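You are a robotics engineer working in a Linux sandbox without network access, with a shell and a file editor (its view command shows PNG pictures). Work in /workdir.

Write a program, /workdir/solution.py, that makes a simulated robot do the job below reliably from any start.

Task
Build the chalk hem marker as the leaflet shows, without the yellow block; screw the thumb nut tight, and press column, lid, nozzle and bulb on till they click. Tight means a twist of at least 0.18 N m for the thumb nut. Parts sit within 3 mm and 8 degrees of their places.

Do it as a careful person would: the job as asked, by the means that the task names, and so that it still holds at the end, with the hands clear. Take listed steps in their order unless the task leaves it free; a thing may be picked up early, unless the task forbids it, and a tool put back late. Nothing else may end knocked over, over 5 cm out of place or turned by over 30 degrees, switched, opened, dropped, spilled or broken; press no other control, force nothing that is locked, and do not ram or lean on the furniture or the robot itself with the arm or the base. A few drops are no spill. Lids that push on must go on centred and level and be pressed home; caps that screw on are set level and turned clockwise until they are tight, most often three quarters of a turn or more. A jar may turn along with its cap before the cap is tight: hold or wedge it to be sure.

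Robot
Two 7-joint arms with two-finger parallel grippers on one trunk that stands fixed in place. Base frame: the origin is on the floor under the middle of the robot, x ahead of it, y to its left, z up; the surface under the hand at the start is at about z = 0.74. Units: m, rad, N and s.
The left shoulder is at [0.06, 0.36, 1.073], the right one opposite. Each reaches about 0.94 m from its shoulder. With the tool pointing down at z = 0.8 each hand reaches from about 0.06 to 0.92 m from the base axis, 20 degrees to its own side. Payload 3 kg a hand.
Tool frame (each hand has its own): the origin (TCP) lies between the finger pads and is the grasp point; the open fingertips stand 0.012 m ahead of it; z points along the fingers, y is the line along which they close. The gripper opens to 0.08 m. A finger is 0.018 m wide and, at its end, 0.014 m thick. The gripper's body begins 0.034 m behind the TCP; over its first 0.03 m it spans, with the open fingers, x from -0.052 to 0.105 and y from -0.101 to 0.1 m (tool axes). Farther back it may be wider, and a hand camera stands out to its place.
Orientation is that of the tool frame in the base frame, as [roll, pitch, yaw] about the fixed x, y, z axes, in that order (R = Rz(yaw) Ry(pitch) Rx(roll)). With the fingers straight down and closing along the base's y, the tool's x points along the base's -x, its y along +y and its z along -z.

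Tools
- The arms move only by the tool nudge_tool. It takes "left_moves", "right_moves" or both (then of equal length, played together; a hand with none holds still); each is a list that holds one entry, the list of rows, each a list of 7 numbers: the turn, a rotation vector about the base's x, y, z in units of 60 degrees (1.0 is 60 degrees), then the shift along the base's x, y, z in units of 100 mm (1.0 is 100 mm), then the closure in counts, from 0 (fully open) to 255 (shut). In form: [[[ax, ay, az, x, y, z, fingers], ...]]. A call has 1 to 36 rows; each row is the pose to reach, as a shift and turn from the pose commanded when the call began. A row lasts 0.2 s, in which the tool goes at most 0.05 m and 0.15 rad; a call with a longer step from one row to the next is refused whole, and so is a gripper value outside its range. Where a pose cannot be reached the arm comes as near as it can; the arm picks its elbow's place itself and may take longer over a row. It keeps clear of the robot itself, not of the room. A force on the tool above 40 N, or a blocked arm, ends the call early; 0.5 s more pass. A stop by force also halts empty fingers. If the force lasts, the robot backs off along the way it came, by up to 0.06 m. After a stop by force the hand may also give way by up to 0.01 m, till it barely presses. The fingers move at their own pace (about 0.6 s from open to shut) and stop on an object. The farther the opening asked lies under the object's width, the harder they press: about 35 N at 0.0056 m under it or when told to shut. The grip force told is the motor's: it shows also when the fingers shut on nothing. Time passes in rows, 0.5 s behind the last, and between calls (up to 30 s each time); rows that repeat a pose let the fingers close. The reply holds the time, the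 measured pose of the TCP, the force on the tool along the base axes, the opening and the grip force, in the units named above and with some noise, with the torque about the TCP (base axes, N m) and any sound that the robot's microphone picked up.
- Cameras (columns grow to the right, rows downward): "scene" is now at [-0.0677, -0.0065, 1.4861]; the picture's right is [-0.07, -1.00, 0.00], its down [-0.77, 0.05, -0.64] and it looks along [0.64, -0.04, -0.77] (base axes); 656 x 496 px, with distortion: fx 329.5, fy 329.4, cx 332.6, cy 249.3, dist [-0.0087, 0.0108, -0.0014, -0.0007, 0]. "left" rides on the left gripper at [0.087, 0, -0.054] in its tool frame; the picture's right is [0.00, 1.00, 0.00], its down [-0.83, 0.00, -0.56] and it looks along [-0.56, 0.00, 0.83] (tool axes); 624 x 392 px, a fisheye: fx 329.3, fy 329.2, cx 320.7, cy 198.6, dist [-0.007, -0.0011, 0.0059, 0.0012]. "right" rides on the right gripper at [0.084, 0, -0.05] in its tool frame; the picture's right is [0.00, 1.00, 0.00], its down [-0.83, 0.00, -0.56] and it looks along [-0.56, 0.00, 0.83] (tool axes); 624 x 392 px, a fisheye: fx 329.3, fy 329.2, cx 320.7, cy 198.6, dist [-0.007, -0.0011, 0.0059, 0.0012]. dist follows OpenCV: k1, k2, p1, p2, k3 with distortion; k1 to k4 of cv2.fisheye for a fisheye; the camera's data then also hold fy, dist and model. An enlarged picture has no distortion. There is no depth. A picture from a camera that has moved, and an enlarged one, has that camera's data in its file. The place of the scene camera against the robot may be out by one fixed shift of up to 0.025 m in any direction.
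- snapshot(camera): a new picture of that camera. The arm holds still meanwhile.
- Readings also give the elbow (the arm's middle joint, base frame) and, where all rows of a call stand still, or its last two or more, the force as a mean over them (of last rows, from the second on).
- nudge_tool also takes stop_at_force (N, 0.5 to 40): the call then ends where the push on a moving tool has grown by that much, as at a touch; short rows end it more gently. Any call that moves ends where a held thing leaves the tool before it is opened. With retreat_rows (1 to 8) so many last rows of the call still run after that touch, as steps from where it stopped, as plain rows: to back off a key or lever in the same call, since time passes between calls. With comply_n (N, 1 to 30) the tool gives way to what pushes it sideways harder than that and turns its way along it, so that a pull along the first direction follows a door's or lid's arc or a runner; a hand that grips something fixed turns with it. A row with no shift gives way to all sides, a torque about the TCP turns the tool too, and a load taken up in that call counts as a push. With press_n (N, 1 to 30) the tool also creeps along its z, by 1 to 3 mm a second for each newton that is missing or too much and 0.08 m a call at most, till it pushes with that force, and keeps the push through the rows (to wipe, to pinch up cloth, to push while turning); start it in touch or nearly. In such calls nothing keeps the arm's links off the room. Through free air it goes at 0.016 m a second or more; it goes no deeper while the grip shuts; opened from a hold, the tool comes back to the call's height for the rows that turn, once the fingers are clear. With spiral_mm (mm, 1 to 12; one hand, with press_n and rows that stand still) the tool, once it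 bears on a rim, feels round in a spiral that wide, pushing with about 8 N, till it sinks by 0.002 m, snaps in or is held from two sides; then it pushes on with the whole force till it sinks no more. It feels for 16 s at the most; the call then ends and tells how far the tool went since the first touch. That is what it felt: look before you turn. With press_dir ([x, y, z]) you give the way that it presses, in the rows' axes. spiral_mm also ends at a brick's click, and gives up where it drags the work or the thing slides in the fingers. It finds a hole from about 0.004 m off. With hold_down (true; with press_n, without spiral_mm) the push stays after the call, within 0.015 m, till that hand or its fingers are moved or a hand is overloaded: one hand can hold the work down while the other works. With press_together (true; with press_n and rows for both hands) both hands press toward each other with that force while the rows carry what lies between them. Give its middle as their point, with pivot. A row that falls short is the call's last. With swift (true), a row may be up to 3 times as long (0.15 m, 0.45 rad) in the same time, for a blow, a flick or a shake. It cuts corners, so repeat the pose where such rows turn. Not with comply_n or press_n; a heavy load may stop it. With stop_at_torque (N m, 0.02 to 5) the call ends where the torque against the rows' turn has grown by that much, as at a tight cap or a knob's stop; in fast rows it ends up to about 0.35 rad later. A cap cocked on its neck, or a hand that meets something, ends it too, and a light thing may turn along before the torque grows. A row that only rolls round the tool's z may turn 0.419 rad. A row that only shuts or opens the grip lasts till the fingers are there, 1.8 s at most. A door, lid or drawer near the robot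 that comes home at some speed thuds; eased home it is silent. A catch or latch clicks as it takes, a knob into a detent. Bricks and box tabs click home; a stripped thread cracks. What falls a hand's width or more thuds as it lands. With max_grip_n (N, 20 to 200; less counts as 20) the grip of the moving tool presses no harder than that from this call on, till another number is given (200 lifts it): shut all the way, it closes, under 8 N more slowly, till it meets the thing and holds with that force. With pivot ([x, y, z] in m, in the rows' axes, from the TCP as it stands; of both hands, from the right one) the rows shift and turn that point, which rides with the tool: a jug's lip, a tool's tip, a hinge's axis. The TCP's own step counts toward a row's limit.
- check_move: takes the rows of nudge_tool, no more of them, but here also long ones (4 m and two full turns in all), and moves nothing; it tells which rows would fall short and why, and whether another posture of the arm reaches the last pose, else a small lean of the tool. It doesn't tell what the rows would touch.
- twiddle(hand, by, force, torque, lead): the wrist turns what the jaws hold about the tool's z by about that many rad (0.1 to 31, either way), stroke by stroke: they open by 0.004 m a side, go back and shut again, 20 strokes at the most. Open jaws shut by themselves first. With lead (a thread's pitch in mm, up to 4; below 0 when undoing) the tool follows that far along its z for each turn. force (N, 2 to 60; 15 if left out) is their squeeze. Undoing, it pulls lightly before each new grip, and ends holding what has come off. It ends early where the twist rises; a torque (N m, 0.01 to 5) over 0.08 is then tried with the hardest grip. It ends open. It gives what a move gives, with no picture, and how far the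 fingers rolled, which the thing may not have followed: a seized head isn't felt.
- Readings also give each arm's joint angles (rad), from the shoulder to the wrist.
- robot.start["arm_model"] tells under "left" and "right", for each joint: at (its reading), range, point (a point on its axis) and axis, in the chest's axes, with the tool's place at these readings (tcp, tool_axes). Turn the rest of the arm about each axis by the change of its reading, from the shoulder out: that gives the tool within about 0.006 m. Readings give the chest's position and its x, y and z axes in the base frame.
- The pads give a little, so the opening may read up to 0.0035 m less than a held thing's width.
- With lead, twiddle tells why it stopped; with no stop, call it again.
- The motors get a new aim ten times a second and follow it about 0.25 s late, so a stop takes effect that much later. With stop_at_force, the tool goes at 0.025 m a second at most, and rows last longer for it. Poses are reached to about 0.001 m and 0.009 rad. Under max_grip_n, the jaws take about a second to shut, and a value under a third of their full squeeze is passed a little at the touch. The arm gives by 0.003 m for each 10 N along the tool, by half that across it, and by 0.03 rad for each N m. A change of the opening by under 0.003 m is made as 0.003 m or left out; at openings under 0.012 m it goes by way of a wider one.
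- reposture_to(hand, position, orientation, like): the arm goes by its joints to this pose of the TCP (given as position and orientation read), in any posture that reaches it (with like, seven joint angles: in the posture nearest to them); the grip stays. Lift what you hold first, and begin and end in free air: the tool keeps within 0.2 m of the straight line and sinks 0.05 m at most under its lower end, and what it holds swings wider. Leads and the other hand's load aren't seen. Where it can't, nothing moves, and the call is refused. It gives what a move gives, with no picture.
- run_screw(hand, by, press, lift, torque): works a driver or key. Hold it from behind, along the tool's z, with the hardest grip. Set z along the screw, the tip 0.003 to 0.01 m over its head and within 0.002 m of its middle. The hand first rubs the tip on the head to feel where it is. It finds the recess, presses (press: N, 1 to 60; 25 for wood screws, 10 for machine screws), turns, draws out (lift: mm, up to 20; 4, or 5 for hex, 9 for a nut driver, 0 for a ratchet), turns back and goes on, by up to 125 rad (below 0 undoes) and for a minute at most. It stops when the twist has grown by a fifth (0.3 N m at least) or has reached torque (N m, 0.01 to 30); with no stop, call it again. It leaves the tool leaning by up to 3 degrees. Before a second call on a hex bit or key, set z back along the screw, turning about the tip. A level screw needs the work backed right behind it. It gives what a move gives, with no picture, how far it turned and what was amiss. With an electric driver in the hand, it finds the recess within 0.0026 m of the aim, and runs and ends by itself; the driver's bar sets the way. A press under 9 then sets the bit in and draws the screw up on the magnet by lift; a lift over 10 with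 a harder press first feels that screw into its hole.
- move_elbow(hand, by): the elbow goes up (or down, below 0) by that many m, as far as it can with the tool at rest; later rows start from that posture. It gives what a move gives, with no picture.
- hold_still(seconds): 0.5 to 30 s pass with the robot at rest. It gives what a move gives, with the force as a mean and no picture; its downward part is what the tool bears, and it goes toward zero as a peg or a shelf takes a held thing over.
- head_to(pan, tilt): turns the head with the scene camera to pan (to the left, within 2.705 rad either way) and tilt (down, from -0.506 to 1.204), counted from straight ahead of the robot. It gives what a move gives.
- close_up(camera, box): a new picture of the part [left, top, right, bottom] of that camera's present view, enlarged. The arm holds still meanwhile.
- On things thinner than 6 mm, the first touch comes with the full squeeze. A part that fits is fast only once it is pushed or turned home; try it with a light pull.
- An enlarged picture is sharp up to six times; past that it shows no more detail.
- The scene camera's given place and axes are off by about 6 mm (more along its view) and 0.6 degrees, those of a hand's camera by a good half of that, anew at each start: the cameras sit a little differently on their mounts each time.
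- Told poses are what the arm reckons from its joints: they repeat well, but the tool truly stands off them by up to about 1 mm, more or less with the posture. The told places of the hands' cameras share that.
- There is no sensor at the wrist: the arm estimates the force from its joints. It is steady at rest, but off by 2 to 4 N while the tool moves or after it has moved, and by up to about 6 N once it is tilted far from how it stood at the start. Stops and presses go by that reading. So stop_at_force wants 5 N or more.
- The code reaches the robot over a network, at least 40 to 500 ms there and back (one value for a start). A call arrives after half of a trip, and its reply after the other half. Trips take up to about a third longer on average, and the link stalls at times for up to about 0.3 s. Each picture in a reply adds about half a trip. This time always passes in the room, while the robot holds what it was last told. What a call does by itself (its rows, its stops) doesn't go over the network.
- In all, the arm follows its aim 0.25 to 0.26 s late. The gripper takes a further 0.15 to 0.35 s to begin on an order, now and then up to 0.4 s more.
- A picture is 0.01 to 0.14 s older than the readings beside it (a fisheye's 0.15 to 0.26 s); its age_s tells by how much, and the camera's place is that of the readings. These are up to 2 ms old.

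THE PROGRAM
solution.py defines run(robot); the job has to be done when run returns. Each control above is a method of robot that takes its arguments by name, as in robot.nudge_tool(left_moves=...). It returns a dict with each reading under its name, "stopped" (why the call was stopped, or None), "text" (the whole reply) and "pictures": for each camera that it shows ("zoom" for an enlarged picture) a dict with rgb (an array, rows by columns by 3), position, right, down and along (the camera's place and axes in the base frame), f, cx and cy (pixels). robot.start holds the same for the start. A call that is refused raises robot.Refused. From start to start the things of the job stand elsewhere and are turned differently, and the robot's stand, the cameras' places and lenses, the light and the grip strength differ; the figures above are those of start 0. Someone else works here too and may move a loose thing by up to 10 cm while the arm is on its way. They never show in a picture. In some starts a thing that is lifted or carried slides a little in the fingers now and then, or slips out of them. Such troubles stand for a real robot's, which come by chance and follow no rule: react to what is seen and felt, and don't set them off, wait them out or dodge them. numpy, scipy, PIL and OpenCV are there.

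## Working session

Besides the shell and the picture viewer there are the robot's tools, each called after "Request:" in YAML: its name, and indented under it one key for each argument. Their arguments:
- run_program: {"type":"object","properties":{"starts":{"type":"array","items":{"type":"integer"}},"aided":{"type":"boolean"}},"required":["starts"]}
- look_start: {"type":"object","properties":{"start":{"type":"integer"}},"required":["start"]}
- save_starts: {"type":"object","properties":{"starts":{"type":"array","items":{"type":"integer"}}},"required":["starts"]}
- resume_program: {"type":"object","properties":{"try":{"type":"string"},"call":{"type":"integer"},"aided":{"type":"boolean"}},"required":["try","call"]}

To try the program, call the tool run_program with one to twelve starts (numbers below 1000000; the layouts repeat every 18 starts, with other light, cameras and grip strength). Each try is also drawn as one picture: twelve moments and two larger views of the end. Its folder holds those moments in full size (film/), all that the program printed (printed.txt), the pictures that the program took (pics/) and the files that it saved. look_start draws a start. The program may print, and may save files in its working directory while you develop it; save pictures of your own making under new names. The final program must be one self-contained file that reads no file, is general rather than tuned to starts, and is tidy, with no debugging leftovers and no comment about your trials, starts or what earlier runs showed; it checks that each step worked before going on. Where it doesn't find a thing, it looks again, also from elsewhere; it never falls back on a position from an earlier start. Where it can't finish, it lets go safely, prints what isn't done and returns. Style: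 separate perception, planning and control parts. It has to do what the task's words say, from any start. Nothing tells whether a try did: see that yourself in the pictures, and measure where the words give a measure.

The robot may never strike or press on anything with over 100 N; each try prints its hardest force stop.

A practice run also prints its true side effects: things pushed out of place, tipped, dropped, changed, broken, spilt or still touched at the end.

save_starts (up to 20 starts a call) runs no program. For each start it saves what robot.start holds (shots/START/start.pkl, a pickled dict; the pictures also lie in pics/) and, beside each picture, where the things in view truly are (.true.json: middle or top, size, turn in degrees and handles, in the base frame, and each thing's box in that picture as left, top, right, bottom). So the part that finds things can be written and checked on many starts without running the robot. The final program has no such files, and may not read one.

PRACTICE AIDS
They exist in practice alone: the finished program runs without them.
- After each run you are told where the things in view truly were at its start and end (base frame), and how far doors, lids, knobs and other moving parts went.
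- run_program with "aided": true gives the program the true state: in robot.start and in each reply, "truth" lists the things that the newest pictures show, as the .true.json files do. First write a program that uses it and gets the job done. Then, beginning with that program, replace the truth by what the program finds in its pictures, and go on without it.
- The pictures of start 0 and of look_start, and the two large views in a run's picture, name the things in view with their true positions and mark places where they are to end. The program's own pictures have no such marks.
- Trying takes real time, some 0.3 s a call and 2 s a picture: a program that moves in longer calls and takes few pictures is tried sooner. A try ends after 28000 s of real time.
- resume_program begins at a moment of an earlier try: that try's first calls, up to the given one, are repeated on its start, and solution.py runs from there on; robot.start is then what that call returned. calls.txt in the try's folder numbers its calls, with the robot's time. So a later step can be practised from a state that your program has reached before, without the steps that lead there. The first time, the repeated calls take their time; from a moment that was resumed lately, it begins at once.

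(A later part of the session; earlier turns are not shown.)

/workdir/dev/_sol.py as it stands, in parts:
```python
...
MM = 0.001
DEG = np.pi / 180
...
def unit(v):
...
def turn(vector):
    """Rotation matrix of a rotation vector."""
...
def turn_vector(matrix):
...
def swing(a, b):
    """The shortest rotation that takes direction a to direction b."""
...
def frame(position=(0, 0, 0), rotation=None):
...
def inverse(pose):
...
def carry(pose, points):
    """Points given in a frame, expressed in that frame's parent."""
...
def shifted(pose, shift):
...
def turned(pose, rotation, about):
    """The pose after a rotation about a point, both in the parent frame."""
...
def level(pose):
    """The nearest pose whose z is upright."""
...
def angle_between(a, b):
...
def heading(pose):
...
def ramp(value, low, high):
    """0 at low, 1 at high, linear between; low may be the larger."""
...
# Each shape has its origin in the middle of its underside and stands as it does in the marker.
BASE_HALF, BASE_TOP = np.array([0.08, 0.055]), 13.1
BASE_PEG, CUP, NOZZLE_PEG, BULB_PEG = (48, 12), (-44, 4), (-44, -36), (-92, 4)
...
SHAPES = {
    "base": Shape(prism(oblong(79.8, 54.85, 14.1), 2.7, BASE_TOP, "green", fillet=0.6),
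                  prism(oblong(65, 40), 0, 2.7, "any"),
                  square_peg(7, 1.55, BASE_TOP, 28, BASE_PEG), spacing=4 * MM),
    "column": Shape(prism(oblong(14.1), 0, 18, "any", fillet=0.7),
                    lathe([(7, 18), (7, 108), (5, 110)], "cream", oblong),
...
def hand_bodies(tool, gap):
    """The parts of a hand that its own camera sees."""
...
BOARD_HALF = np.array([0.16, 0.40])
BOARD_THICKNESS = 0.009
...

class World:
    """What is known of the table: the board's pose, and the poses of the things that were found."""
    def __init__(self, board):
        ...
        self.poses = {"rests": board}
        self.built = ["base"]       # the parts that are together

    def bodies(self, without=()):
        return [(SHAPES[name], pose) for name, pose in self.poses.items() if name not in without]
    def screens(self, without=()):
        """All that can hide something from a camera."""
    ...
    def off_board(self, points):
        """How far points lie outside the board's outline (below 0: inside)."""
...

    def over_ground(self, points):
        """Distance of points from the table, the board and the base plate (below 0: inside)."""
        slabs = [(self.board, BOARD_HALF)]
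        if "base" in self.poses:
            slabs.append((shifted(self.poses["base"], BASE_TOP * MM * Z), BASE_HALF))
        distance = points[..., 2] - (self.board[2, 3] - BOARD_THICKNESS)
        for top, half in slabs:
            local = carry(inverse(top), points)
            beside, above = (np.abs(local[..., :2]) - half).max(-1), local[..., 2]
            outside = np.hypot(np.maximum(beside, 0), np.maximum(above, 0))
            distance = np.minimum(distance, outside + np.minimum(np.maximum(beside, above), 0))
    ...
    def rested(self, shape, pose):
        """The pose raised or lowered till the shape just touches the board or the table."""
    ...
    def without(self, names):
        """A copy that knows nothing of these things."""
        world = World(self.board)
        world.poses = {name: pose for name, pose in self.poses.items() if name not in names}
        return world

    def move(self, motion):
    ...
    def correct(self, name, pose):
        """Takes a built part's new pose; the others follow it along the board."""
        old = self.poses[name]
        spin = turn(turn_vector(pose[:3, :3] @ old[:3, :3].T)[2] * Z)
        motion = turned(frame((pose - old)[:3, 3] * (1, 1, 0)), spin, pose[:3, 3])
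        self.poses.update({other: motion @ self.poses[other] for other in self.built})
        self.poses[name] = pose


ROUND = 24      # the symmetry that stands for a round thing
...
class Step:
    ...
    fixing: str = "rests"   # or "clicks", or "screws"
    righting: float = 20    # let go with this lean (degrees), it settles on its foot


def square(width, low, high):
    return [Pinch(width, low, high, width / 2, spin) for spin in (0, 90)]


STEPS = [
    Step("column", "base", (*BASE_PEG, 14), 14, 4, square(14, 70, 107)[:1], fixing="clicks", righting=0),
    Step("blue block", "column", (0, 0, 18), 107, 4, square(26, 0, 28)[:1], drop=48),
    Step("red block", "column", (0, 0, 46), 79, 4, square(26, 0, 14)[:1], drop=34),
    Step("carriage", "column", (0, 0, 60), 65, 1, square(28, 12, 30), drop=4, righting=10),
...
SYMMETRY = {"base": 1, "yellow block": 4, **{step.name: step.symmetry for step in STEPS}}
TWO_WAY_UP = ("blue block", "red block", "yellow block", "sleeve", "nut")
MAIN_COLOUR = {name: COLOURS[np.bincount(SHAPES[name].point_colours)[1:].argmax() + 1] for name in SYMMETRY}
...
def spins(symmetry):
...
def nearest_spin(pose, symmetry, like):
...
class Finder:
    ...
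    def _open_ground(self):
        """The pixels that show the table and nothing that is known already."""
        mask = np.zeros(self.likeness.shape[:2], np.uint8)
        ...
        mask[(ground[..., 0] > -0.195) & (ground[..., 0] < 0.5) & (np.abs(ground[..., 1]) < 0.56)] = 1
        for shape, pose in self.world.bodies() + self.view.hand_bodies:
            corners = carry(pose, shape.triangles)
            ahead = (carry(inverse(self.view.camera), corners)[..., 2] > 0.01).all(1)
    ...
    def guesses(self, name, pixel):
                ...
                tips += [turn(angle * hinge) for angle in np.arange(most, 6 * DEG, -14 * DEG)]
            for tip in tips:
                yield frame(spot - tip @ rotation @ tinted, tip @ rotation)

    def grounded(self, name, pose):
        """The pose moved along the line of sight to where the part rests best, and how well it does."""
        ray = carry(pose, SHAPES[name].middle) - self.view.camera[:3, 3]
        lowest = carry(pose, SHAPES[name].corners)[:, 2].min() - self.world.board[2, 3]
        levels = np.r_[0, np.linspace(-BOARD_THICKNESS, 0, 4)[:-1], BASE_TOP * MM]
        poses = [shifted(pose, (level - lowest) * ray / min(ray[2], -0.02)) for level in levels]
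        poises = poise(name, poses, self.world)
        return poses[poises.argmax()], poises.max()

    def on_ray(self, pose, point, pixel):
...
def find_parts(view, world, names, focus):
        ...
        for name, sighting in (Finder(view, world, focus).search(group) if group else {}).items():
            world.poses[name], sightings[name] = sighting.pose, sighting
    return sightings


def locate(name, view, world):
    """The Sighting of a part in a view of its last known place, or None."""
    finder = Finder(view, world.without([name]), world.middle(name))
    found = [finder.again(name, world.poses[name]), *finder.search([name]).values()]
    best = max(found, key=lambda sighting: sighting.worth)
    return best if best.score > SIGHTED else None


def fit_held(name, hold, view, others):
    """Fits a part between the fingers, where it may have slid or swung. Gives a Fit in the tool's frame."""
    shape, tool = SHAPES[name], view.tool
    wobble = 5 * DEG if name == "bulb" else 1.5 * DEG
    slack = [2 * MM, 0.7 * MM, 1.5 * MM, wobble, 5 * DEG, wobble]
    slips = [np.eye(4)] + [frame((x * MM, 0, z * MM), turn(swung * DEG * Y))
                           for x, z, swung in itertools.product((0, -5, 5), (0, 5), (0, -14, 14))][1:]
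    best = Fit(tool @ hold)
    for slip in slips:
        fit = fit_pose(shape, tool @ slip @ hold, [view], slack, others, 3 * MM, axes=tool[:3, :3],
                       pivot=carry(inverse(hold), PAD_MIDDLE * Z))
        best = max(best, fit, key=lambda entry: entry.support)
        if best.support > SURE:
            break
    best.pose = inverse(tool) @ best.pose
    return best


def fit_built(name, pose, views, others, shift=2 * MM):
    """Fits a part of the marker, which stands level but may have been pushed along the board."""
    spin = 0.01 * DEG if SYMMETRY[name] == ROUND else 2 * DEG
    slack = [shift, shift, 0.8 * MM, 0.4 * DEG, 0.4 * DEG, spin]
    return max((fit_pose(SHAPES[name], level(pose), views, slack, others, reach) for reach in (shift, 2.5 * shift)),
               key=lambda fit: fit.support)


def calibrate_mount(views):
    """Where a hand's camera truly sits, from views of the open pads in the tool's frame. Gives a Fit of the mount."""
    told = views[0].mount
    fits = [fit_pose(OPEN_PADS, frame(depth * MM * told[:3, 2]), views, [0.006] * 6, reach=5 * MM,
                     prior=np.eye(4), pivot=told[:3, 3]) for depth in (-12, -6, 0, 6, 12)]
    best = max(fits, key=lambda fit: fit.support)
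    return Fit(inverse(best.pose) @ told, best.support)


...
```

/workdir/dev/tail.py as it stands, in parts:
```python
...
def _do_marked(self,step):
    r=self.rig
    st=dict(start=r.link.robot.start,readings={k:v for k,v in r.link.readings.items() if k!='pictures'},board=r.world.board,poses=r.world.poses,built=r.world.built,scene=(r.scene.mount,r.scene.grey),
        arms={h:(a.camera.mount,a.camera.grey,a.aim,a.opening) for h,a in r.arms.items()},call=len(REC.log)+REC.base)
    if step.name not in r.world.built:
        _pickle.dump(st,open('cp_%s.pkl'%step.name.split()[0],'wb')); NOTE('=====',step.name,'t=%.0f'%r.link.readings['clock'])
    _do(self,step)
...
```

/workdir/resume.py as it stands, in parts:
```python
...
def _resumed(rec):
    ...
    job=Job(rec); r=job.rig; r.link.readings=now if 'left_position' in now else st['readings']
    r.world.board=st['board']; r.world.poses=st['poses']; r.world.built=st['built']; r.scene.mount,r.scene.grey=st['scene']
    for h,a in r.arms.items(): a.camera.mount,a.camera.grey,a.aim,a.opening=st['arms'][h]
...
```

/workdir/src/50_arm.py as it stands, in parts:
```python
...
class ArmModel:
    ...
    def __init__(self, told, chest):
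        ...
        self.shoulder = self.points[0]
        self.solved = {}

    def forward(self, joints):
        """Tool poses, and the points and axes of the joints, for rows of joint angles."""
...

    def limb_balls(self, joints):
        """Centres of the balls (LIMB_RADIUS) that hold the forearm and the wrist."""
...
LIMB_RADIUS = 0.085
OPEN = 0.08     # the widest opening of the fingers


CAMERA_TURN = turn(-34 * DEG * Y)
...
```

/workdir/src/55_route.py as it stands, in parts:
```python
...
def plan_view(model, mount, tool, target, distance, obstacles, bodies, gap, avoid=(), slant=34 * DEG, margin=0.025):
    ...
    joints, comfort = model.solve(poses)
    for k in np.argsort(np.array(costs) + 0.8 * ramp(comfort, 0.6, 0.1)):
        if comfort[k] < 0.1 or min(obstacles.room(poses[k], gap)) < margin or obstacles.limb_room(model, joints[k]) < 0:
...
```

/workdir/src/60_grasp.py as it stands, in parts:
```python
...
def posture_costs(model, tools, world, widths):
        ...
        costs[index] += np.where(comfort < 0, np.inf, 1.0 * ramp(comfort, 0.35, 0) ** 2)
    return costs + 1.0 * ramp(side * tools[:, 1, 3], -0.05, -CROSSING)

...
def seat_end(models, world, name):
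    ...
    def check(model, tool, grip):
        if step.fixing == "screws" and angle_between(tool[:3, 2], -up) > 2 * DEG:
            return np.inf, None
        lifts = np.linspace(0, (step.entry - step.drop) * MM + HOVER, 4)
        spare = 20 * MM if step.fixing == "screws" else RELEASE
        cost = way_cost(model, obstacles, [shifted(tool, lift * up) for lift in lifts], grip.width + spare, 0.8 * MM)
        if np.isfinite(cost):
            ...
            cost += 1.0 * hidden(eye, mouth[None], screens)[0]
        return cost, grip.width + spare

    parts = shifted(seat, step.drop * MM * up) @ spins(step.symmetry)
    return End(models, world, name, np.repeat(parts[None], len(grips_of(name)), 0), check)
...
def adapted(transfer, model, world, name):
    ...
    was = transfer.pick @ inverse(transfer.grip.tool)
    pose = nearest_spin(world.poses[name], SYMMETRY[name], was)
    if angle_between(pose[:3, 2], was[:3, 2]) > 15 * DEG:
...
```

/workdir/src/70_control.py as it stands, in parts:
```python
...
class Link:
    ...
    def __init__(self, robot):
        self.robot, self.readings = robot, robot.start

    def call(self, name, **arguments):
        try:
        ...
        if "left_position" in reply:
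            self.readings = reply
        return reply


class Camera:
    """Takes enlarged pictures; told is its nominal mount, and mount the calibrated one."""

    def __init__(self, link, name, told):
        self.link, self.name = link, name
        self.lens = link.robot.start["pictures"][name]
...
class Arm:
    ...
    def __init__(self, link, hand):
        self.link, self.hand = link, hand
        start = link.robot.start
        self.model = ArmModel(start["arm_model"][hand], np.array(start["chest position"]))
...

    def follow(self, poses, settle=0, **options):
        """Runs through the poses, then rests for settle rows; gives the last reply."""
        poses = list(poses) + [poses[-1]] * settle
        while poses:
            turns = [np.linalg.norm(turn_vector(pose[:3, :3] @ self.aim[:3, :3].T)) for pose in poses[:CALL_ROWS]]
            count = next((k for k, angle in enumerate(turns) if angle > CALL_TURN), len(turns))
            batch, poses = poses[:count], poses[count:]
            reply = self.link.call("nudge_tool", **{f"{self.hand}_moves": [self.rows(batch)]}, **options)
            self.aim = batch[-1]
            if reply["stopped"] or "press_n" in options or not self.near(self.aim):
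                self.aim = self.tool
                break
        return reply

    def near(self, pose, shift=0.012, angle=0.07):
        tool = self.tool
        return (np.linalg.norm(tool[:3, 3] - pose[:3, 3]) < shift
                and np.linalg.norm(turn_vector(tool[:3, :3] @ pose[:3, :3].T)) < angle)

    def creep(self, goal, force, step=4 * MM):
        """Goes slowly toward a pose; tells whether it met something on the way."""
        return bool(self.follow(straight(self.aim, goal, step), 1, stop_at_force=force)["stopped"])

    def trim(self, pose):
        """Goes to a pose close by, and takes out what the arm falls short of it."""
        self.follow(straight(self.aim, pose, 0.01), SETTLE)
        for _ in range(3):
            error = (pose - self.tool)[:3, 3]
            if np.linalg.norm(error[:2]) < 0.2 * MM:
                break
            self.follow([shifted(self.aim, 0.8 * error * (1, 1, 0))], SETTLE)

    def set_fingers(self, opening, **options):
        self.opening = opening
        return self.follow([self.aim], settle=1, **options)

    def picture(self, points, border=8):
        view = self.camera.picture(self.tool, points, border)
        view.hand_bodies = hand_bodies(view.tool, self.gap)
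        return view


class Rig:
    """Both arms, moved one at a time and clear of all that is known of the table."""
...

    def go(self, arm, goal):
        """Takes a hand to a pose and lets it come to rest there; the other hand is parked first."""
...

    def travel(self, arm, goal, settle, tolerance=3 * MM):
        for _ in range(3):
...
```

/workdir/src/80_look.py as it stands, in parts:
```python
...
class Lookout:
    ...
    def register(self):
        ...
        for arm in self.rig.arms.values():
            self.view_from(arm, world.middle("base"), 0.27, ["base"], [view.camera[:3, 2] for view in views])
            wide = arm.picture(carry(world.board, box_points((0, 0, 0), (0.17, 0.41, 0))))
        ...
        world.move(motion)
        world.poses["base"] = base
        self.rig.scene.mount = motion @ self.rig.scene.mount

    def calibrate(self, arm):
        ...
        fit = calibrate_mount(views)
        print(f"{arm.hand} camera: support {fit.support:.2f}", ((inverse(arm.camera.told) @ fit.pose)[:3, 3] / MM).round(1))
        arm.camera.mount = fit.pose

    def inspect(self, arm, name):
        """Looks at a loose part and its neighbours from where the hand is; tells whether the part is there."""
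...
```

```bash
cd /workdir; cp -r src src_v1; python3 - <<'E'
def sub(f,a,b):
    s=open(f).read(); assert a in s,(f,a); open(f,'w').write(s.replace(a,b))
f='src/27_world.py'
sub(f,'''        self.built = ["base"]       # the parts that are together
''','''        self.built = ["base"]       # the parts that are together
        self.doubtful = set()       # the loose parts that need a closer look before they are taken
''')
sub(f,'''    def over_ground(self, points):
        """Distance of points from the table, the board and the base plate (below 0: inside)."""
        slabs = [(self.board, BOARD_HALF)]
        if "base" in self.poses:
            slabs.append((shifted(self.poses["base"], BASE_TOP * MM * Z), BASE_HALF))
        distance = points[..., 2] - (self.board[2, 3] - BOARD_THICKNESS)
        for top, half in slabs:
            local = carry(inverse(top), points)
            beside, above = (np.abs(local[..., :2]) - half).max(-1), local[..., 2]
''','''    def decks(self):
        """The plates of the marker on which a part may come to lie: the middle of each top, and its half sizes."""
        return [(self.poses[name] @ frame(np.array(middle) * MM), np.array(half) * MM)
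                for name, (middle, half) in DECKS.items() if name in self.built and name in self.poses]

    def over_ground(self, points):
        """Distance of points from the table, the board and the decks (below 0: inside)."""
        distance = points[..., 2] - (self.board[2, 3] - BOARD_THICKNESS)
        for top, half in [(self.board, BOARD_HALF)] + self.decks():
            local = carry(inverse(top), points)
            beside, above = (np.abs(local[..., :2]) - half).max(-1), np.maximum(local[..., 2], -12 * MM - local[..., 2])
''')
sub(f,'''        world.poses = {name: pose for name, pose in self.poses.items() if name not in names}
''','''        world.poses = {name: pose for name, pose in self.poses.items() if name not in names}
        world.built = [name for name in self.built if name not in names]
''')
sub(f,'''        """Takes a built part's new pose; the others follow it along the board."""
        old = self.poses[name]
        spin = turn(turn_vector(pose[:3, :3] @ old[:3, :3].T)[2] * Z)
        motion = turned(frame((pose - old)[:3, 3] * (1, 1, 0)), spin, pose[:3, 3])
        self.poses.update({other: motion @ self.poses[other] for other in self.built})
        self.poses[name] = pose
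''','''        """Takes a built part's new place and heading; the others follow it along the board."""
        old = self.poses[name]
        spin = turn(turn_vector(pose[:3, :3] @ old[:3, :3].T)[2] * Z)
        motion = turned(frame((pose - old)[:3, 3] * (1, 1, 0)), spin, pose[:3, 3])
        self.poses.update({other: motion @ self.poses[other] for other in self.built})
''')
sub(f,'''class World:''','''DECKS = {"base": ((0, 0, BASE_TOP), (80, 55)), "carriage": ((-58, -8, 5), (47, 34))}


class World:''')
sub('src/25_parts.py','BASE_HALF, BASE_TOP = np.array([0.08, 0.055]), 13.1','BASE_TOP = 13.1')

f='src/35_find.py'
sub(f,'''        for shape, pose in self.world.bodies() + self.view.hand_bodies:
            corners''','''        decks = [name for name in DECKS if "carriage" in self.world.poses]
        for shape, pose in self.world.bodies(decks) + self.view.hand_bodies:
            corners''')
sub(f,'''"""The pixels that show the table and nothing that is known already."""''','''"""The pixels that show the table or a deck, and nothing else that is known already."""''')
sub(f,'''            for tip in tips:
                yield frame(spot - tip @ rotation @ tinted, tip @ rotation)
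''','''            for tip in tips:
                yield frame(spot - tip @ rotation @ tinted, tip @ rotation)
            for top, half in world.decks():
                spot = self.view.at_height(pixel, top[2, 3] + height)
                if np.all(np.abs(carry(inverse(top), spot)[:2]) < half):
                    yield frame(spot - rotation @ tinted, rotation)
''')
sub(f,'''        levels = np.r_[0, np.linspace(-BOARD_THICKNESS, 0, 4)[:-1], BASE_TOP * MM]
''','''        levels = np.r_[0, np.linspace(-BOARD_THICKNESS, 0, 4)[:-1],
                       [top[2, 3] - self.world.board[2, 3] for top, _ in self.world.decks()]]
''')
sub(f,'''        return poses[poises.argmax()], poises.max()
''','''        best = (poises - 0.5 * np.abs(levels - lowest)).argmax()
        return poses[best], poises[best]
''')
sub(f,'''    finder = Finder(view, world.without([name]), world.middle(name))
    found = [finder.again(name, world.poses[name]), *finder.search([name]).values()]
    best = max(found, key=lambda sighting: sighting.worth)
    return best if best.score > SIGHTED else None
''','''    finder = Finder(view, world.without([name]), world.middle(name))
    best = finder.again(name, world.poses[name])
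    for other in finder.search([name]).values():
        if other.worth > best.worth * (1 if name in world.doubtful else 1.15):
            best = other
    return best if best.score > SIGHTED else None


def fit_freely(name, pose, view, world):
    """The Sighting of a part near a pose, with no thought of how it rests."""
    others = world.screens([name])
    fits = [fit_pose(SHAPES[name], pose, [view], [5 * MM] * 3 + [10 * DEG] * 3, others, reach) for reach in (2 * MM, 6 * MM)]
    score, pose = max(((rate(name, fit.pose, view, others), fit.pose) for fit in fits), key=lambda entry: entry[0])
    return Sighting(name, pose, score, score)


def anchored(pose, known, point, view, direction=Z):
    """A fitted pose, moved along the line of sight to one of its points till it agrees with a known one in a direction.

    A picture tells depth only by size, and that far less well than the place across it.
    """
    ray = unit(carry(pose, point) - view.camera[:3, 3])
    direction = ray if direction is None else direction
    miss, slope = direction @ (carry(known, point) - carry(pose, point)), direction @ ray
    step = ray * miss * slope / (slope ** 2 + 0.1)
    return shifted(pose, step + direction * (miss - direction @ step))


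def settled(name, pose):
    """The pose tipped into the nearest attitude in which the part can rest on a level top."""
    ups = np.array([rotation[2] for rotation in attitudes(name)]) @ spins(SYMMETRY[name])[:, :3, :3]
    ups = np.concatenate([ups, ups * (1, 1, -1)] if name in TWO_WAY_UP else [ups]).reshape(-1, 3)
    up = ups[(ups @ pose[2, :3]).argmax()]
    return turned(pose, swing(pose[:3, :3] @ up, Z), carry(pose, SHAPES[name].middle))


def lying_flat(name, pose, world):
    """The pose in which a part lies flat on the board or on the table, if it is close to this one; else None."""
    shape = SHAPES[name]
    rest = world.rested(shape, settled(name, pose))
    close = angle_between(rest[:3, 2], pose[:3, 2]) < 4 * DEG and abs((rest - pose)[2, 3]) < 3.5 * MM
    return rest if close and poise(name, [rest], world)[0] > 0.95 else None
''')
sub(f,'''    best.pose = inverse(tool) @ best.pose
    return best
''','''    steady = anchored(best.pose, tool @ hold, np.zeros(3), view, None)
    slid = np.linalg.norm((steady - best.pose)[:3, 3]) > 2 * MM
    return replace(best, pose=inverse(tool) @ (best.pose if slid else steady))
''')
sub(f,'''def fit_built(name, pose, views, others, shift=2 * MM):
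    """Fits a part of the marker, which stands level but may have been pushed along the board."""
    spin = 0.01 * DEG if SYMMETRY[name] == ROUND else 2 * DEG
    slack = [shift, shift, 0.8 * MM, 0.4 * DEG, 0.4 * DEG, spin]
    return max((fit_pose(SHAPES[name], level(pose), views, slack, others, reach) for reach in (shift, 2.5 * shift)),
               key=lambda fit: fit.support)
''','''def fit_built(name, pose, spot, view, others):
    """Fits a part of the marker, which keeps its height but may have been pushed; it is exact at the given spot."""
    point = carry(inverse(pose), spot)
    spin = 0.01 * DEG if SYMMETRY[name] == ROUND else 2 * DEG
    slack = [2 * MM, 2 * MM, 0.5 * MM, 0.4 * DEG, 0.4 * DEG, spin]
    fit = max((fit_pose(SHAPES[name], pose, [view], slack, others, reach, pivot=point) for reach in (2 * MM, 5 * MM)),
              key=lambda fit: fit.support)
    found = anchored(fit.pose, pose, point, view)
    return replace(fit, pose=turned(found, swing(found[:3, 2], Z), carry(found, point)))
''')
sub(f,'''            world.poses[name], sightings[name] = sighting.pose, sighting
''','''            world.poses[name], sightings[name] = sighting.pose, sighting
            inside = world.off_board(sighting.middle) < -SHAPES[name].radius
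            plain = inside and sighting.score > SURE and sighting.pose[2, 2] > 0.99 and lying_flat(name, sighting.pose, world) is not None
            (world.doubtful.discard if plain else world.doubtful.add)(name)
''')

f='src/50_arm.py'
sub(f,'''        self.solved = {}
''','''        self.solved = {}
        self.shunned = []       # tool poses at which something went wrong
''')
sub(f,'''    def limb_balls(''','''    def distrust(self, poses):
        """For each tool pose, how many of the shunned ones it is like."""
        return sum((np.linalg.norm(poses[:, :3, 3] - other[:3, 3], axis=1) < 0.02)
                   & (np.sum(poses[:, :3, :3] * other[:3, :3], (1, 2)) > 1 + 2 * np.cos(20 * DEG)) for other in self.shunned)

    def limb_balls(''')
f='src/55_route.py'
sub(f,'''np.array(costs) + 0.8 * ramp(comfort, 0.6, 0.1)''','''np.array(costs) + 0.8 * ramp(comfort, 0.6, 0.1) + model.distrust(np.array(poses))''')
open(f,'a').write('''def plan_sight(model, mount, hover, spots, obstacles, bodies, gap, cargo):
    """The pose near a hovering one from which the hand's camera best sees some spots, past what the hand holds."""
    back, side = unit(np.cross(Z, hover[:3, 1])), hover[:3, 1]
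    options = []
    for x, y, z in itertools.product((12, 30, 55, 0), (0, 30, -30, 60, -60), (0, 20)):
        shift = (x * back + y * side + z * Z) * MM
        pose = shifted(hover, shift)
        camera = pose @ mount
        local = carry(inverse(camera), spots)
        unseen = hidden(camera[:3, 3], spots, bodies + hand_bodies(pose, gap) + [(cargo[0], pose @ cargo[1])]) \\
            | np.any(np.abs(local[:, :2]) > local[:, 2:] * (1.1, 0.75), 1)
        options.append((np.linalg.norm(shift - 8 * MM * back) + 0.15 * unseen.mean(), pose))
    for _, pose in sorted(options, key=lambda option: option[0]):
        if min(obstacles.room(pose, gap, cargo)) > 4 * MM and model.posture(pose)[1] > 0:
            return pose
    return hover


''')
f='src/60_grasp.py'
sub(f,'''    return costs + 1.0 * ramp(side * tools[:, 1, 3], -0.05, -CROSSING)''','''    return costs + 1.0 * ramp(side * tools[:, 1, 3], -0.05, -CROSSING) + 1.5 * model.distrust(tools)''')
sub(f,'''        if step.fixing == "screws" and angle_between(tool[:3, 2], -up) > 2 * DEG:
            return np.inf, None
''','')
sub(f,'''        spare = 20 * MM if step.fixing == "screws" else RELEASE
''','')
sub(f,'grip.width + spare, 0.8 * MM)','grip.width + RELEASE, 0.8 * MM)')
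sub(f,'''        return cost, grip.width + spare

    parts = shifted(seat''','''        return cost, grip.width + RELEASE

    parts = shifted(seat''')
f='src/28_steps.py'
sub(f,'''    righting: float = 20    # let go with this lean (degrees), it settles on its foot
''','''    righting: float = 20    # let go with this lean (degrees), it settles on its foot

    @property
    def reach(self):
        """How far over its place (m) the part may be when it has gone in as far as it goes freely."""
        return {"rests": self.drop + 2.5, "clicks": 5, "screws": 8.5}[self.fixing] * MM
''')

f='src/70_control.py'
s=open(f).read()
a=s.index('    def follow(self'); b=s.index('    def near(self')
s=s[:a]+'''    def follow(self, poses, settle=0, **options):
        """Runs through the poses, then rests for settle rows; gives the last reply."""
        poses = list(poses) + [poses[-1]] * settle
        while poses:
            turns = [np.linalg.norm(turn_vector(pose[:3, :3] @ self.aim[:3, :3].T)) for pose in poses[:CALL_ROWS]]
            count = next((k for k, angle in enumerate(turns) if angle > CALL_TURN), len(turns))
            batch, poses = poses[:count], poses[count:]
            reply = self.link.call("nudge_tool", **{f"{self.hand}_moves": [self.rows(batch)]}, **options)
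            cut_short = reply["stopped"] or not self.near(batch[-1])
            self.aim = self.tool if cut_short else batch[-1]
            if self.cargo and self.gap < 3 * MM:
                self.cargo = None
                raise Trouble(f"the part slipped out of the {self.hand} hand")
            if cut_short:
                break
        return reply

    def glide(self, goal, step=0.015, settle=0):
        """Goes straight to a pose through free air."""
        if self.follow(straight(self.aim, goal, step), settle)["stopped"]:
            raise Trouble(f"the {self.hand} hand was stopped on its way")

'''+s[b:]
a=s.index('    def creep(self'); b=s.index('    def set_fingers(')
s=s[:a]+'''    def creep(self, goal, force, step=4 * MM):
        """Goes slowly toward a pose; tells whether it met something on the way."""
        return bool(self.follow(straight(self.aim, goal, step), 1, stop_at_force=force)["stopped"])

    def feel(self):
        """Bears down on a rim and feels round for the way in."""
        self.follow([self.aim] * 3, press_n=10, press_dir=[0, 0, -1], spiral_mm=4)
        self.aim = self.tool

    def trim(self, pose):
        """Goes to a pose close by, and takes out what the arm falls short of it."""
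        self.glide(pose, 0.01, SETTLE)
        error = (pose - self.tool)[:3, 3]
        if np.linalg.norm(error) > 0.8 * MM:
            self.follow([shifted(self.aim, error)], SETTLE)
            self.aim = pose

    def twiddle(self, by, torque):
        """Turns a nut between the fingers stroke by stroke; gives the reply."""
        reply = self.link.call("twiddle", hand=self.hand, by=by, force=20, torque=torque, lead=1.0)
        self.aim, self.opening = self.tool, self.gap
        return reply

'''+s[b:]
a=s.index('    def travel(self')
s=s[:a]+'''    def travel(self, arm, goal, settle, tolerance=1.5 * MM):
        for _ in range(3):
            rows = plan_route(arm.model, arm.joints, arm.aim, goal, Obstacles(self.world), arm.gap, arm.cargo)
            if rows is None and not (arm.parked or goal is arm.parking):
                self.travel(arm, arm.parking, 1, 0.03)
                continue
            if rows is None:
                break
            if arm.follow(rows, settle)["stopped"]:
                raise Trouble(f"the {arm.hand} hand was stopped on its way")
            if arm.near(goal, tolerance, max(7 * tolerance, 0.02)):
                return
            arm.aim, tolerance = arm.tool, tolerance + 1 * MM
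        arm.model.shunned.append(goal)
        raise Trouble(f"the {arm.hand} hand finds no way to where it is needed")


'''
s=s.replace('''        self.link, self.hand = link, hand
''','''        self.link, self.hand = link, hand
''').replace('''        self.robot, self.readings = robot, robot.start
''','''        self.robot, self.readings = robot, robot.start
        self.sounds = []        # all that was heard so far
''').replace('''            self.readings = reply
''','''            self.readings = reply
        if reply.get("heard"):
            self.sounds.append(str(reply["heard"]))
''').replace('''    def go(self, arm, goal):''','''    def arm_for(self, point):
        """The arm that is out already if the point is near the middle, else the one on its side."""
        busy = [arm for arm in self.arms.values() if not arm.parked and abs(point[1]) < 0.1]
        return busy[0] if busy else self.arms["left" if point[1] > 0 else "right"]

    def go(self, arm, goal):''')
open(f,'w').write(s)

f='src/80_look.py'
s=open(f).read()
a=s.index('    def inspect(self')
s=s[:a]+'''    def refresh(self):
        """Finds the marker and the loose parts anew; what has not moved keeps its finer pose."""
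        world, view = self.world, self.overview()
        bare = world.without(set(SYMMETRY) - set(world.built))
        base = Finder(view, bare.without(["base"]), world.middle("base")).again("base", world.poses["base"])
        if base.score < SURE:
            other = locate("base", view, world.without(set(SYMMETRY) - {"base"}))
            base = other if other and other.score > base.score else base
        if base.score > SIGHTED and apart("base", base.pose, world.poses["base"]) > 4 * MM:
            world.correct("base", base.pose)
        loose = [name for name in SYMMETRY if name not in world.built]
        before, trusted = {name: world.poses.pop(name) for name in loose if name in world.poses}, set(loose) - world.doubtful
        found = find_parts(view, world, loose, world.board[:3, 3])
        for name, pose in before.items():
            if name in found and apart(name, found[name].pose, pose) < 5 * MM and name in trusted:
                world.poses[name] = pose
                world.doubtful.discard(name)
            elif name not in found and hidden(view.camera[:3, 3], carry(pose, SHAPES[name].probes), world.bodies()).mean() > 0.3:
                world.poses[name] = pose
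                world.doubtful.add(name)
        NOTE("refresh", round(base.score, 2), {name: (round(s.score, 2), name in before and round(apart(name, s.pose, before[name]) / MM)) for name, s in found.items()}, "missing", [name for name in loose if name not in world.poses])
        DRAW(view, world.bodies(), "refresh")

    def search(self, name):
        """Looks for a part that the scene camera does not show: round the marker, then all over the table."""
        world = self.world
        spots = [world.middle("base")] * 3 + list(carry(world.board, [(x, y, 0) for y in (0.2, 0.42, -0.2, -0.42, 0)
                                                                      for x in (-0.07, 0.2)]))
        sides = []
        for k, spot in enumerate(spots):
            try:
                arm = self.view_from(spot, 0.26, list(world.poses), sides if k < 3 else (), (40 if k < 3 else 25) * DEG)
            except Trouble:
                continue
            view = arm.picture(box_points(spot, (0.17, 0.17, 0)))
            sides.append(view.camera[:3, 2])
            missing = [other for other in SYMMETRY if other not in world.poses]
            found = find_parts(view, world, missing, spot)
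            NOTE("search", {other: round(s.score, 2) for other, s in found.items()})
            DRAW(view, world.bodies(), "search")
            if name in found:
                world.doubtful.add(name)
                return
        raise Trouble(f"the {name} is nowhere to be seen")

    def close_view(self, arm, name):
        return arm.picture(box_points(self.world.middle(name), np.array([1, 1, 0.4]) * (SHAPES[name].radius + 0.02)), 0)

    def study(self, name):
        """Looks at a loose part from two sides, to be sure of how it lies."""
        world, views, guesses = self.world, [], []
        for _ in range(2):
            arm = self.view_from(world.middle(name), 0.13 + SHAPES[name].radius, [name],
                                 [view.camera[:3, 2] for view in views], 40 * DEG)
            views.append(self.close_view(arm, name))
            sighting = locate(name, views[-1], world)
            if sighting:
                world.poses[name] = sighting.pose
                guesses.append(sighting.pose)
        pairs = [[fit_freely(name, guess, view, world) for view in views] for guess in guesses]
        pair = max(pairs, key=lambda pair: sum(sighting.score for sighting in pair), default=[])
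        NOTE("study", name, [[(round(s.score, 2), round(angle_between(s.pose[:3, 2], Z) / DEG)) for s in pair] for pair in pairs], pair and DELTA(pair[0].pose, pair[1].pose))
        for view, s in zip(views, pair):
            DRAW(view, [(SHAPES[name], s.pose)], f"study {name} {s.score:.2f}")
        if not pair or max(sighting.score for sighting in pair) < 0.5:
            del world.poses[name]
            raise Trouble(f"the {name} is not where it seemed to be")
        best, other = sorted(pair, key=lambda sighting: -sighting.score)
        agree = other.score > 0.5 and apart(name, best.pose, other.pose) < 5 * MM
        world.poses[name] = midway(name, best.pose, other.pose) if agree else best.pose
        world.doubtful.discard(name)

    def inspect(self, arm, name):
        """Measures a loose part and its neighbours from where the hand is."""
        world, shape, before = self.world, SHAPES[name], self.world.poses[name]
        view = self.close_view(arm, name)
        sighting = locate(name, view, world)
        NOTE("inspect", name, sighting and (round(sighting.score, 2), ((sighting.middle - world.middle(name)) / MM).round(1), round(angle_between(sighting.pose[:3, 2], Z) / DEG, 1)))
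        if not sighting:
            DRAW(view, world.bodies(), f"{name} gone")
            del world.poses[name]
            raise Trouble(f"the {name} is not where it was")
        world.poses[name] = pose = sighting.pose
        rest = lying_flat(name, pose, world)
        if rest is not None:
            world.poses[name] = anchored(settled(name, pose), rest, shape.middle, view)
        elif apart(name, pose, before) < 5 * MM:
            world.poses[name] = anchored(pose, before, shape.middle, view, None)
        else:
            world.doubtful.add(name)
        DRAW(view, world.bodies(), f"{name} {sighting.score:.2f}")
        near = [other for other in SYMMETRY if other in world.poses and other not in world.built + [name]
                and np.linalg.norm(world.middle(other) - world.middle(name)) < SHAPES[other].radius + 0.07]
        if near:
            view = arm.picture(np.concatenate([carry(world.poses[other], SHAPES[other].corners) for other in near]), 25)
            for other in near:
                seen = Finder(view, world.without([other]), world.middle(other)).again(other, world.poses[other])
                if seen.score > SURE:
                    world.poses[other] = seen.pose

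    def sight_held(self, arm, name):
        """Measures how a part sits between the fingers; tells whether it shows there."""
        shape, hold = arm.cargo
        core = shape.corners[np.linalg.norm(shape.corners[:, :2], axis=1) < 0.04]
        view = arm.picture(carry(arm.tool @ hold, core), 22)
        held = fit_held(name, hold, view, self.world.screens())
        NOTE("held", name, round(held.support, 2), DELTA(hold, held.pose))
        DRAW(view, [(shape, view.tool @ held.pose)], f"{name} {held.support:.2f}")
        if held.support > SIGHTED:
            arm.cargo = shape, held.pose
        return held.support > SIGHTED

    def sight_seat(self, arm, step, hover):
        """Measures a held part and what takes it, from near a pose that hovers over its seat."""
        world, guides = self.world, guide_spots(step, self.world)
        spots = np.concatenate(list(guides.values()))
        self.rig.go(arm, plan_sight(arm.model, arm.camera.mount, hover, spots, Obstacles(world), world.bodies(guides),
                                    arm.gap, arm.cargo))
        if not self.sight_held(arm, step.name):
            raise Trouble(f"the {step.name} does not show between the fingers")
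        view = arm.picture(np.r_[spots, spots - 0.02 * Z], 25)
        view.hand_bodies.append((arm.cargo[0], view.tool @ arm.cargo[1]))
        for name, points in guides.items():
            guide = fit_built(name, world.poses[name], points.mean(0), view, world.screens([name]))
            NOTE("guide", name, round(guide.support, 2), guide.count, DELTA(world.poses[name], guide.pose))
            if guide.support < SIGHTED:
                DRAW(view, world.bodies(), f"{name} gone")
                raise Trouble(f"the {name} is not where it was")
            if name == next(iter(guides)):
                world.correct(name, guide.pose)
            world.poses[name] = guide.pose
        DRAW(view, world.bodies(), f"guide {guide.support:.2f}")

    def check_seat(self, arm, step):
        """Whether a part that was let go sits in its place, as seen from where the hand is."""
        world, shape = self.world, SHAPES[step.name]
        seat = world.poses[step.name]
        view = arm.picture(carry(seat, shape.corners), 25)
        slack = [1 * MM, 1 * MM, 2 * MM, 2 * DEG, 2 * DEG, 0.01 * DEG if step.symmetry == ROUND else 3 * DEG]
        fit = fit_pose(shape, seat, [view], slack, world.screens([step.name]), 2.5 * MM)
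        score = rate(step.name, fit.pose, view, world.screens([step.name]))
        NOTE("seated", step.name, round(fit.support, 2), round(score, 2), fit.count, DELTA(seat, fit.pose))
        DRAW(view, world.bodies([step.name]) + [(shape, fit.pose)], f"{step.name} seated {fit.support:.2f}")
        found = anchored(fit.pose, seat, shape.middle, view)
        if (score < SIGHTED or np.linalg.norm((found - seat)[:2, 3]) > 4 * MM or abs((fit.pose - seat)[2, 3]) > 4 * MM
                or angle_between(fit.pose[:3, 2], Z) > 6 * DEG):
            return False
        world.poses[step.name] = turned(found, swing(found[:3, 2], Z), carry(found, shape.middle))
        world.poses[step.name][2, 3] = seat[2, 3]
        return True

    def view_from(self, target, distance, subjects, avoid=(), slant=34 * DEG, arm=None):
        """Takes a hand to where its camera sees a target on the subjects; gives its arm."""
        first = arm or self.rig.arm_for(target)
        for arm in [first] + [other for other in self.rig.arms.values() if other is not first and arm is None]:
            pose = plan_view(arm.model, arm.camera.mount, arm.tool, target, distance, Obstacles(self.world),
                             self.world.bodies(subjects), OPEN, avoid, slant)
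            if pose is not None:
                arm.opening = OPEN
                self.rig.go(arm, pose)
                return arm
        raise Trouble(f"no hand has a view of the {subjects[0]}")


'''
s=s.replace('self.view_from(arm, world.middle("base"), 0.27, ["base"], [view.camera[:3, 2] for view in views])','self.view_from(world.middle("base"), 0.27, ["base"], [view.camera[:3, 2] for view in views], arm=arm)')
s=s.replace('''        print(f"{arm.hand} camera: support {fit.support:.2f}", ((inverse(arm.camera.told) @ fit.pose)[:3, 3] / MM).round(1))
''','''        NOTE(f"{arm.hand} camera: support {fit.support:.2f}", ((inverse(arm.camera.told) @ fit.pose)[:3, 3] / MM).round(1))
''')
s=s.replace('''        world.poses["base"] = base
''','''        world.poses["base"] = frame(base[:3, 3], turn(heading(base) * Z))
''')
open(f,'w').write(s)

open('src/28_steps.py','a').write('''def guide_spots(step, world):
    """For each part that takes a step's part, points round the top of its peg or mouth."""
    seat = seat_of(step, world)
    top = carry(seat, step.entry * MM * Z)
    spots = {}
    for name in ("lid", "nozzle") if step.name == "pipe" else (step.on,):
        points = carry(world.poses[name], SHAPES[name].corners)
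        points = points[np.abs(points[:, 2] - top[2]) < 2.5 * MM]
        spots[name] = points[np.linalg.norm(points - top, axis=1) < (0.04 if step.name == "pipe" else 0.021)]
    return spots


def alike(name, pose, like):
    """The pose of the same lying part that is nearest to another, going by the part's symmetry."""
    poses = [pose]
    if name in TWO_WAY_UP:
        poses.append(pose @ turned(np.eye(4), turn(np.pi * X), SHAPES[name].middle))
    return nearest_spin(max(poses, key=lambda option: option[:3, 2] @ like[:3, 2]), SYMMETRY[name], like)


def apart(name, first, second):
    """How far any point of a part is from itself at another pose."""
    corners = SHAPES[name].corners
    return np.linalg.norm(carry(alike(name, first, second), corners) - carry(second, corners), axis=1).max()


def midway(name, first, second):
    second, middle = alike(name, second, first), SHAPES[name].middle
    rotation = turn(turn_vector(second[:3, :3] @ first[:3, :3].T) / 2) @ first[:3, :3]
    return frame((carry(first, middle) + carry(second, middle)) / 2 - rotation @ middle, rotation)


''')
sub('src/60_grasp.py','pose = nearest_spin(world.poses[name], SYMMETRY[name], was)','pose = alike(name, world.poses[name], was)')
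E
cat > src/85_handle.py <<'E'
# =============================================================================
# Handling
# =============================================================================

TOUCH = 8               # the force (N) that counts as meeting something
PRESSES = (22, 32)      # the forces (N) with which a click is sought
TWIST = 0.3             # the torque (N m) to which the nut is turned


class Handler:
    """Picks parts up, puts them down and fits them."""

    def __init__(self, rig, lookout):
        self.rig, self.lookout, self.world = rig, lookout, rig.world

    def approach(self, name):
        """Plans a transfer and brings the open hand behind its grasp, with the part seen from there."""
        world, transfer = self.world, None
        for _ in range(5):
            if name not in world.poses:
                self.lookout.search(name)
            if name in world.doubtful:
                self.lookout.study(name)
                transfer = None
            busy = next((hand for hand, arm in self.rig.arms.items() if not arm.parked), None)
            transfer = transfer or plan_transfer(self.rig.models, world, name, busy)
            if not transfer:
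                world.doubtful.add(name)
                raise Trouble(f"there is no way to take the {name}")
            arm = self.rig.arms[transfer.hand]
            NOTE("plan", name, transfer.hand, transfer.final, round(transfer.cost, 1), "slant", round(angle_between(transfer.pick[:3, 2], -Z) / DEG), round(angle_between((transfer.goal @ transfer.grip.tool)[:3, 2], -Z) / DEG), "tcp", (transfer.grip.tool[:3, 3] / MM).round(1))
            arm.opening = transfer.opening
            self.rig.go(arm, backed(transfer.pick, BACK_OFF))
            self.lookout.inspect(arm, name)
            transfer = adapted(transfer, arm.model, world, name)
            if transfer and name not in world.doubtful and arm.near(backed(transfer.pick, BACK_OFF), 0.012, 0.15):
                return transfer
        raise Trouble(f"the {name} does not keep still")

    def grasp(self, arm, name, transfer):
        arm.opening = transfer.opening
        arm.glide(backed(transfer.pick, BACK_OFF - 0.01), 0.02)
        blocked = arm.creep(transfer.pick, TOUCH) and not arm.near(transfer.pick, 2 * MM)
        if not blocked:
            arm.set_fingers(0)
        NOTE("grasp", name, blocked, arm.gap, arm.reading("finger_force"), DELTA(transfer.pick, arm.tool))
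        if blocked or not -GIVE.get(name, 3 * MM) < arm.gap - transfer.grip.width < 2 * MM:
            self.release(arm, transfer.opening, backed(arm.aim, BACK_OFF))
            arm.model.shunned.append(transfer.pick)
            self.world.doubtful.add(name)
            raise Trouble(f"the fingers did not close on the {name}")
        short = carry(inverse(arm.tool), transfer.pick[:3, 3]) * (1, 0, 1)
        arm.cargo = SHAPES[name], shifted(inverse(transfer.grip.tool), short)
        del self.world.poses[name]
        arm.glide(shifted(arm.aim, 0.02 * Z), 0.01)

    def release(self, arm, opening, retreat):
        arm.cargo = None
        arm.set_fingers(opening)
        arm.glide(retreat, settle=SETTLE)

    def set_down(self, arm, name, goal):
        """Puts the held part down at a pose on the board, or as near to it as it comes."""
        shape = SHAPES[name]
        self.rig.go(arm, shifted(goal, 0.02 * Z) @ inverse(arm.cargo[1]))
        self.lookout.sight_held(arm, name)
        tool = goal @ inverse(arm.cargo[1])
        arm.glide(shifted(tool, 0.012 * Z), 0.01)
        touched = arm.creep(shifted(tool, -3 * MM * Z), 6, 1.5 * MM)
        NOTE("set down", touched, DELTA(tool, arm.tool))
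        self.world.poses[name] = pose = self.world.rested(shape, settled(name, arm.tool @ arm.cargo[1]))
        if pose[2, 2] < 0.99:
            self.world.doubtful.add(name)
        self.release(arm, min(arm.gap + 2 * RELEASE, OPEN), backed(arm.aim, BACK_OFF))

    def fit(self, arm, step, transfer):
        """Brings the held part onto its guide and down it, fixes it, lets go and looks at it."""
        world, link, entry = self.world, self.rig.link, step.entry * MM

        def seat():
            return nearest_spin(seat_of(step, world), step.symmetry, transfer.goal)

        def tool_at(height):
            return shifted(seat(), height * Z) @ inverse(arm.cargo[1])

        heard = len(link.sounds)
        for _ in range(3):
            self.lookout.sight_seat(arm, step, tool_at(entry + HOVER))
            arm.glide(tool_at(entry + HOVER), 0.01)
            arm.trim(tool_at(entry + 3 * MM))
            if self.insert(arm, step, tool_at(0)):
                break
            arm.glide(shifted(arm.aim, (tool_at(entry + HOVER) - arm.aim)[2, 3] * Z), 0.005)
        else:
            arm.model.shunned.append(tool_at(0))
            raise Trouble(f"the {step.name} did not go in")
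        if step.fixing == "clicks":
            self.press(arm, heard)
        clear = shifted(arm.aim, (tool_at(entry + HOVER + 0.015) - arm.aim)[2, 3] * Z)
        world.poses[step.name] = seat()
        self.release(arm, transfer.grip.width + RELEASE, clear)
        if step.fixing == "screws":
            self.screw(arm, step)
        if not self.lookout.check_seat(arm, step):
            del world.poses[step.name]
            raise Trouble(f"the {step.name} does not sit in its place")
        if step.fixing == "clicks" and not link.clicked(heard):
            self.press_on_top(arm, step)
        world.built.append(step.name)

    def insert(self, arm, step, home):
        """Lowers the held part along its guide toward the tool pose home; tells whether it went in."""
        def height():
            return (arm.tool - home)[2, 3]

        lowest = step.drop * MM if step.drop else -4 * MM
        for feels in range(3):
            if feels:
                arm.feel()
                NOTE("feel", DELTA(home, arm.tool), EXTRA(self.rig.link.readings))
            if height() > lowest + 1 * MM and not (feels and height() < step.reach):
                met = arm.creep(shifted(arm.aim, (lowest - height()) * Z), TOUCH, 2 * MM)
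                NOTE("down", met, DELTA(home, arm.tool), arm.reading("wrist_force"), self.rig.link.readings.get("heard"))
            if height() < step.reach:
                return True
            if feels and height() > (step.entry - 2) * MM:
                break
        return False

    def press(self, arm, heard):
        """Pushes straight down, each time harder, till a click is heard."""
        for force in PRESSES:
            before = arm.tool
            arm.creep(shifted(arm.aim, -0.018 * Z), force, 1 * MM)
            NOTE("press", force, DELTA(before, arm.tool), arm.reading("wrist_force"), self.rig.link.readings.get("heard"))
            if self.rig.link.clicked(heard):
                return

    def press_on_top(self, arm, step):
        """Presses a part home with the shut fingers."""
        heard, top = len(self.rig.link.sounds), self.top_of(step)
        pose = plan_upright(arm.model, arm.tool, top + (FINGERTIP + 5 * MM) * Z, Obstacles(self.world, [step.name]), 0)
        if pose is None:
            raise Trouble(f"the {step.name} cannot be pressed from above")
        arm.opening = 0
        self.rig.go(arm, shifted(pose, 0.02 * Z))
        arm.creep(shifted(pose, -8 * MM * Z), TOUCH, 2 * MM)
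        self.press(arm, heard)
        arm.glide(shifted(pose, 0.04 * Z))
        if not self.rig.link.clicked(heard):
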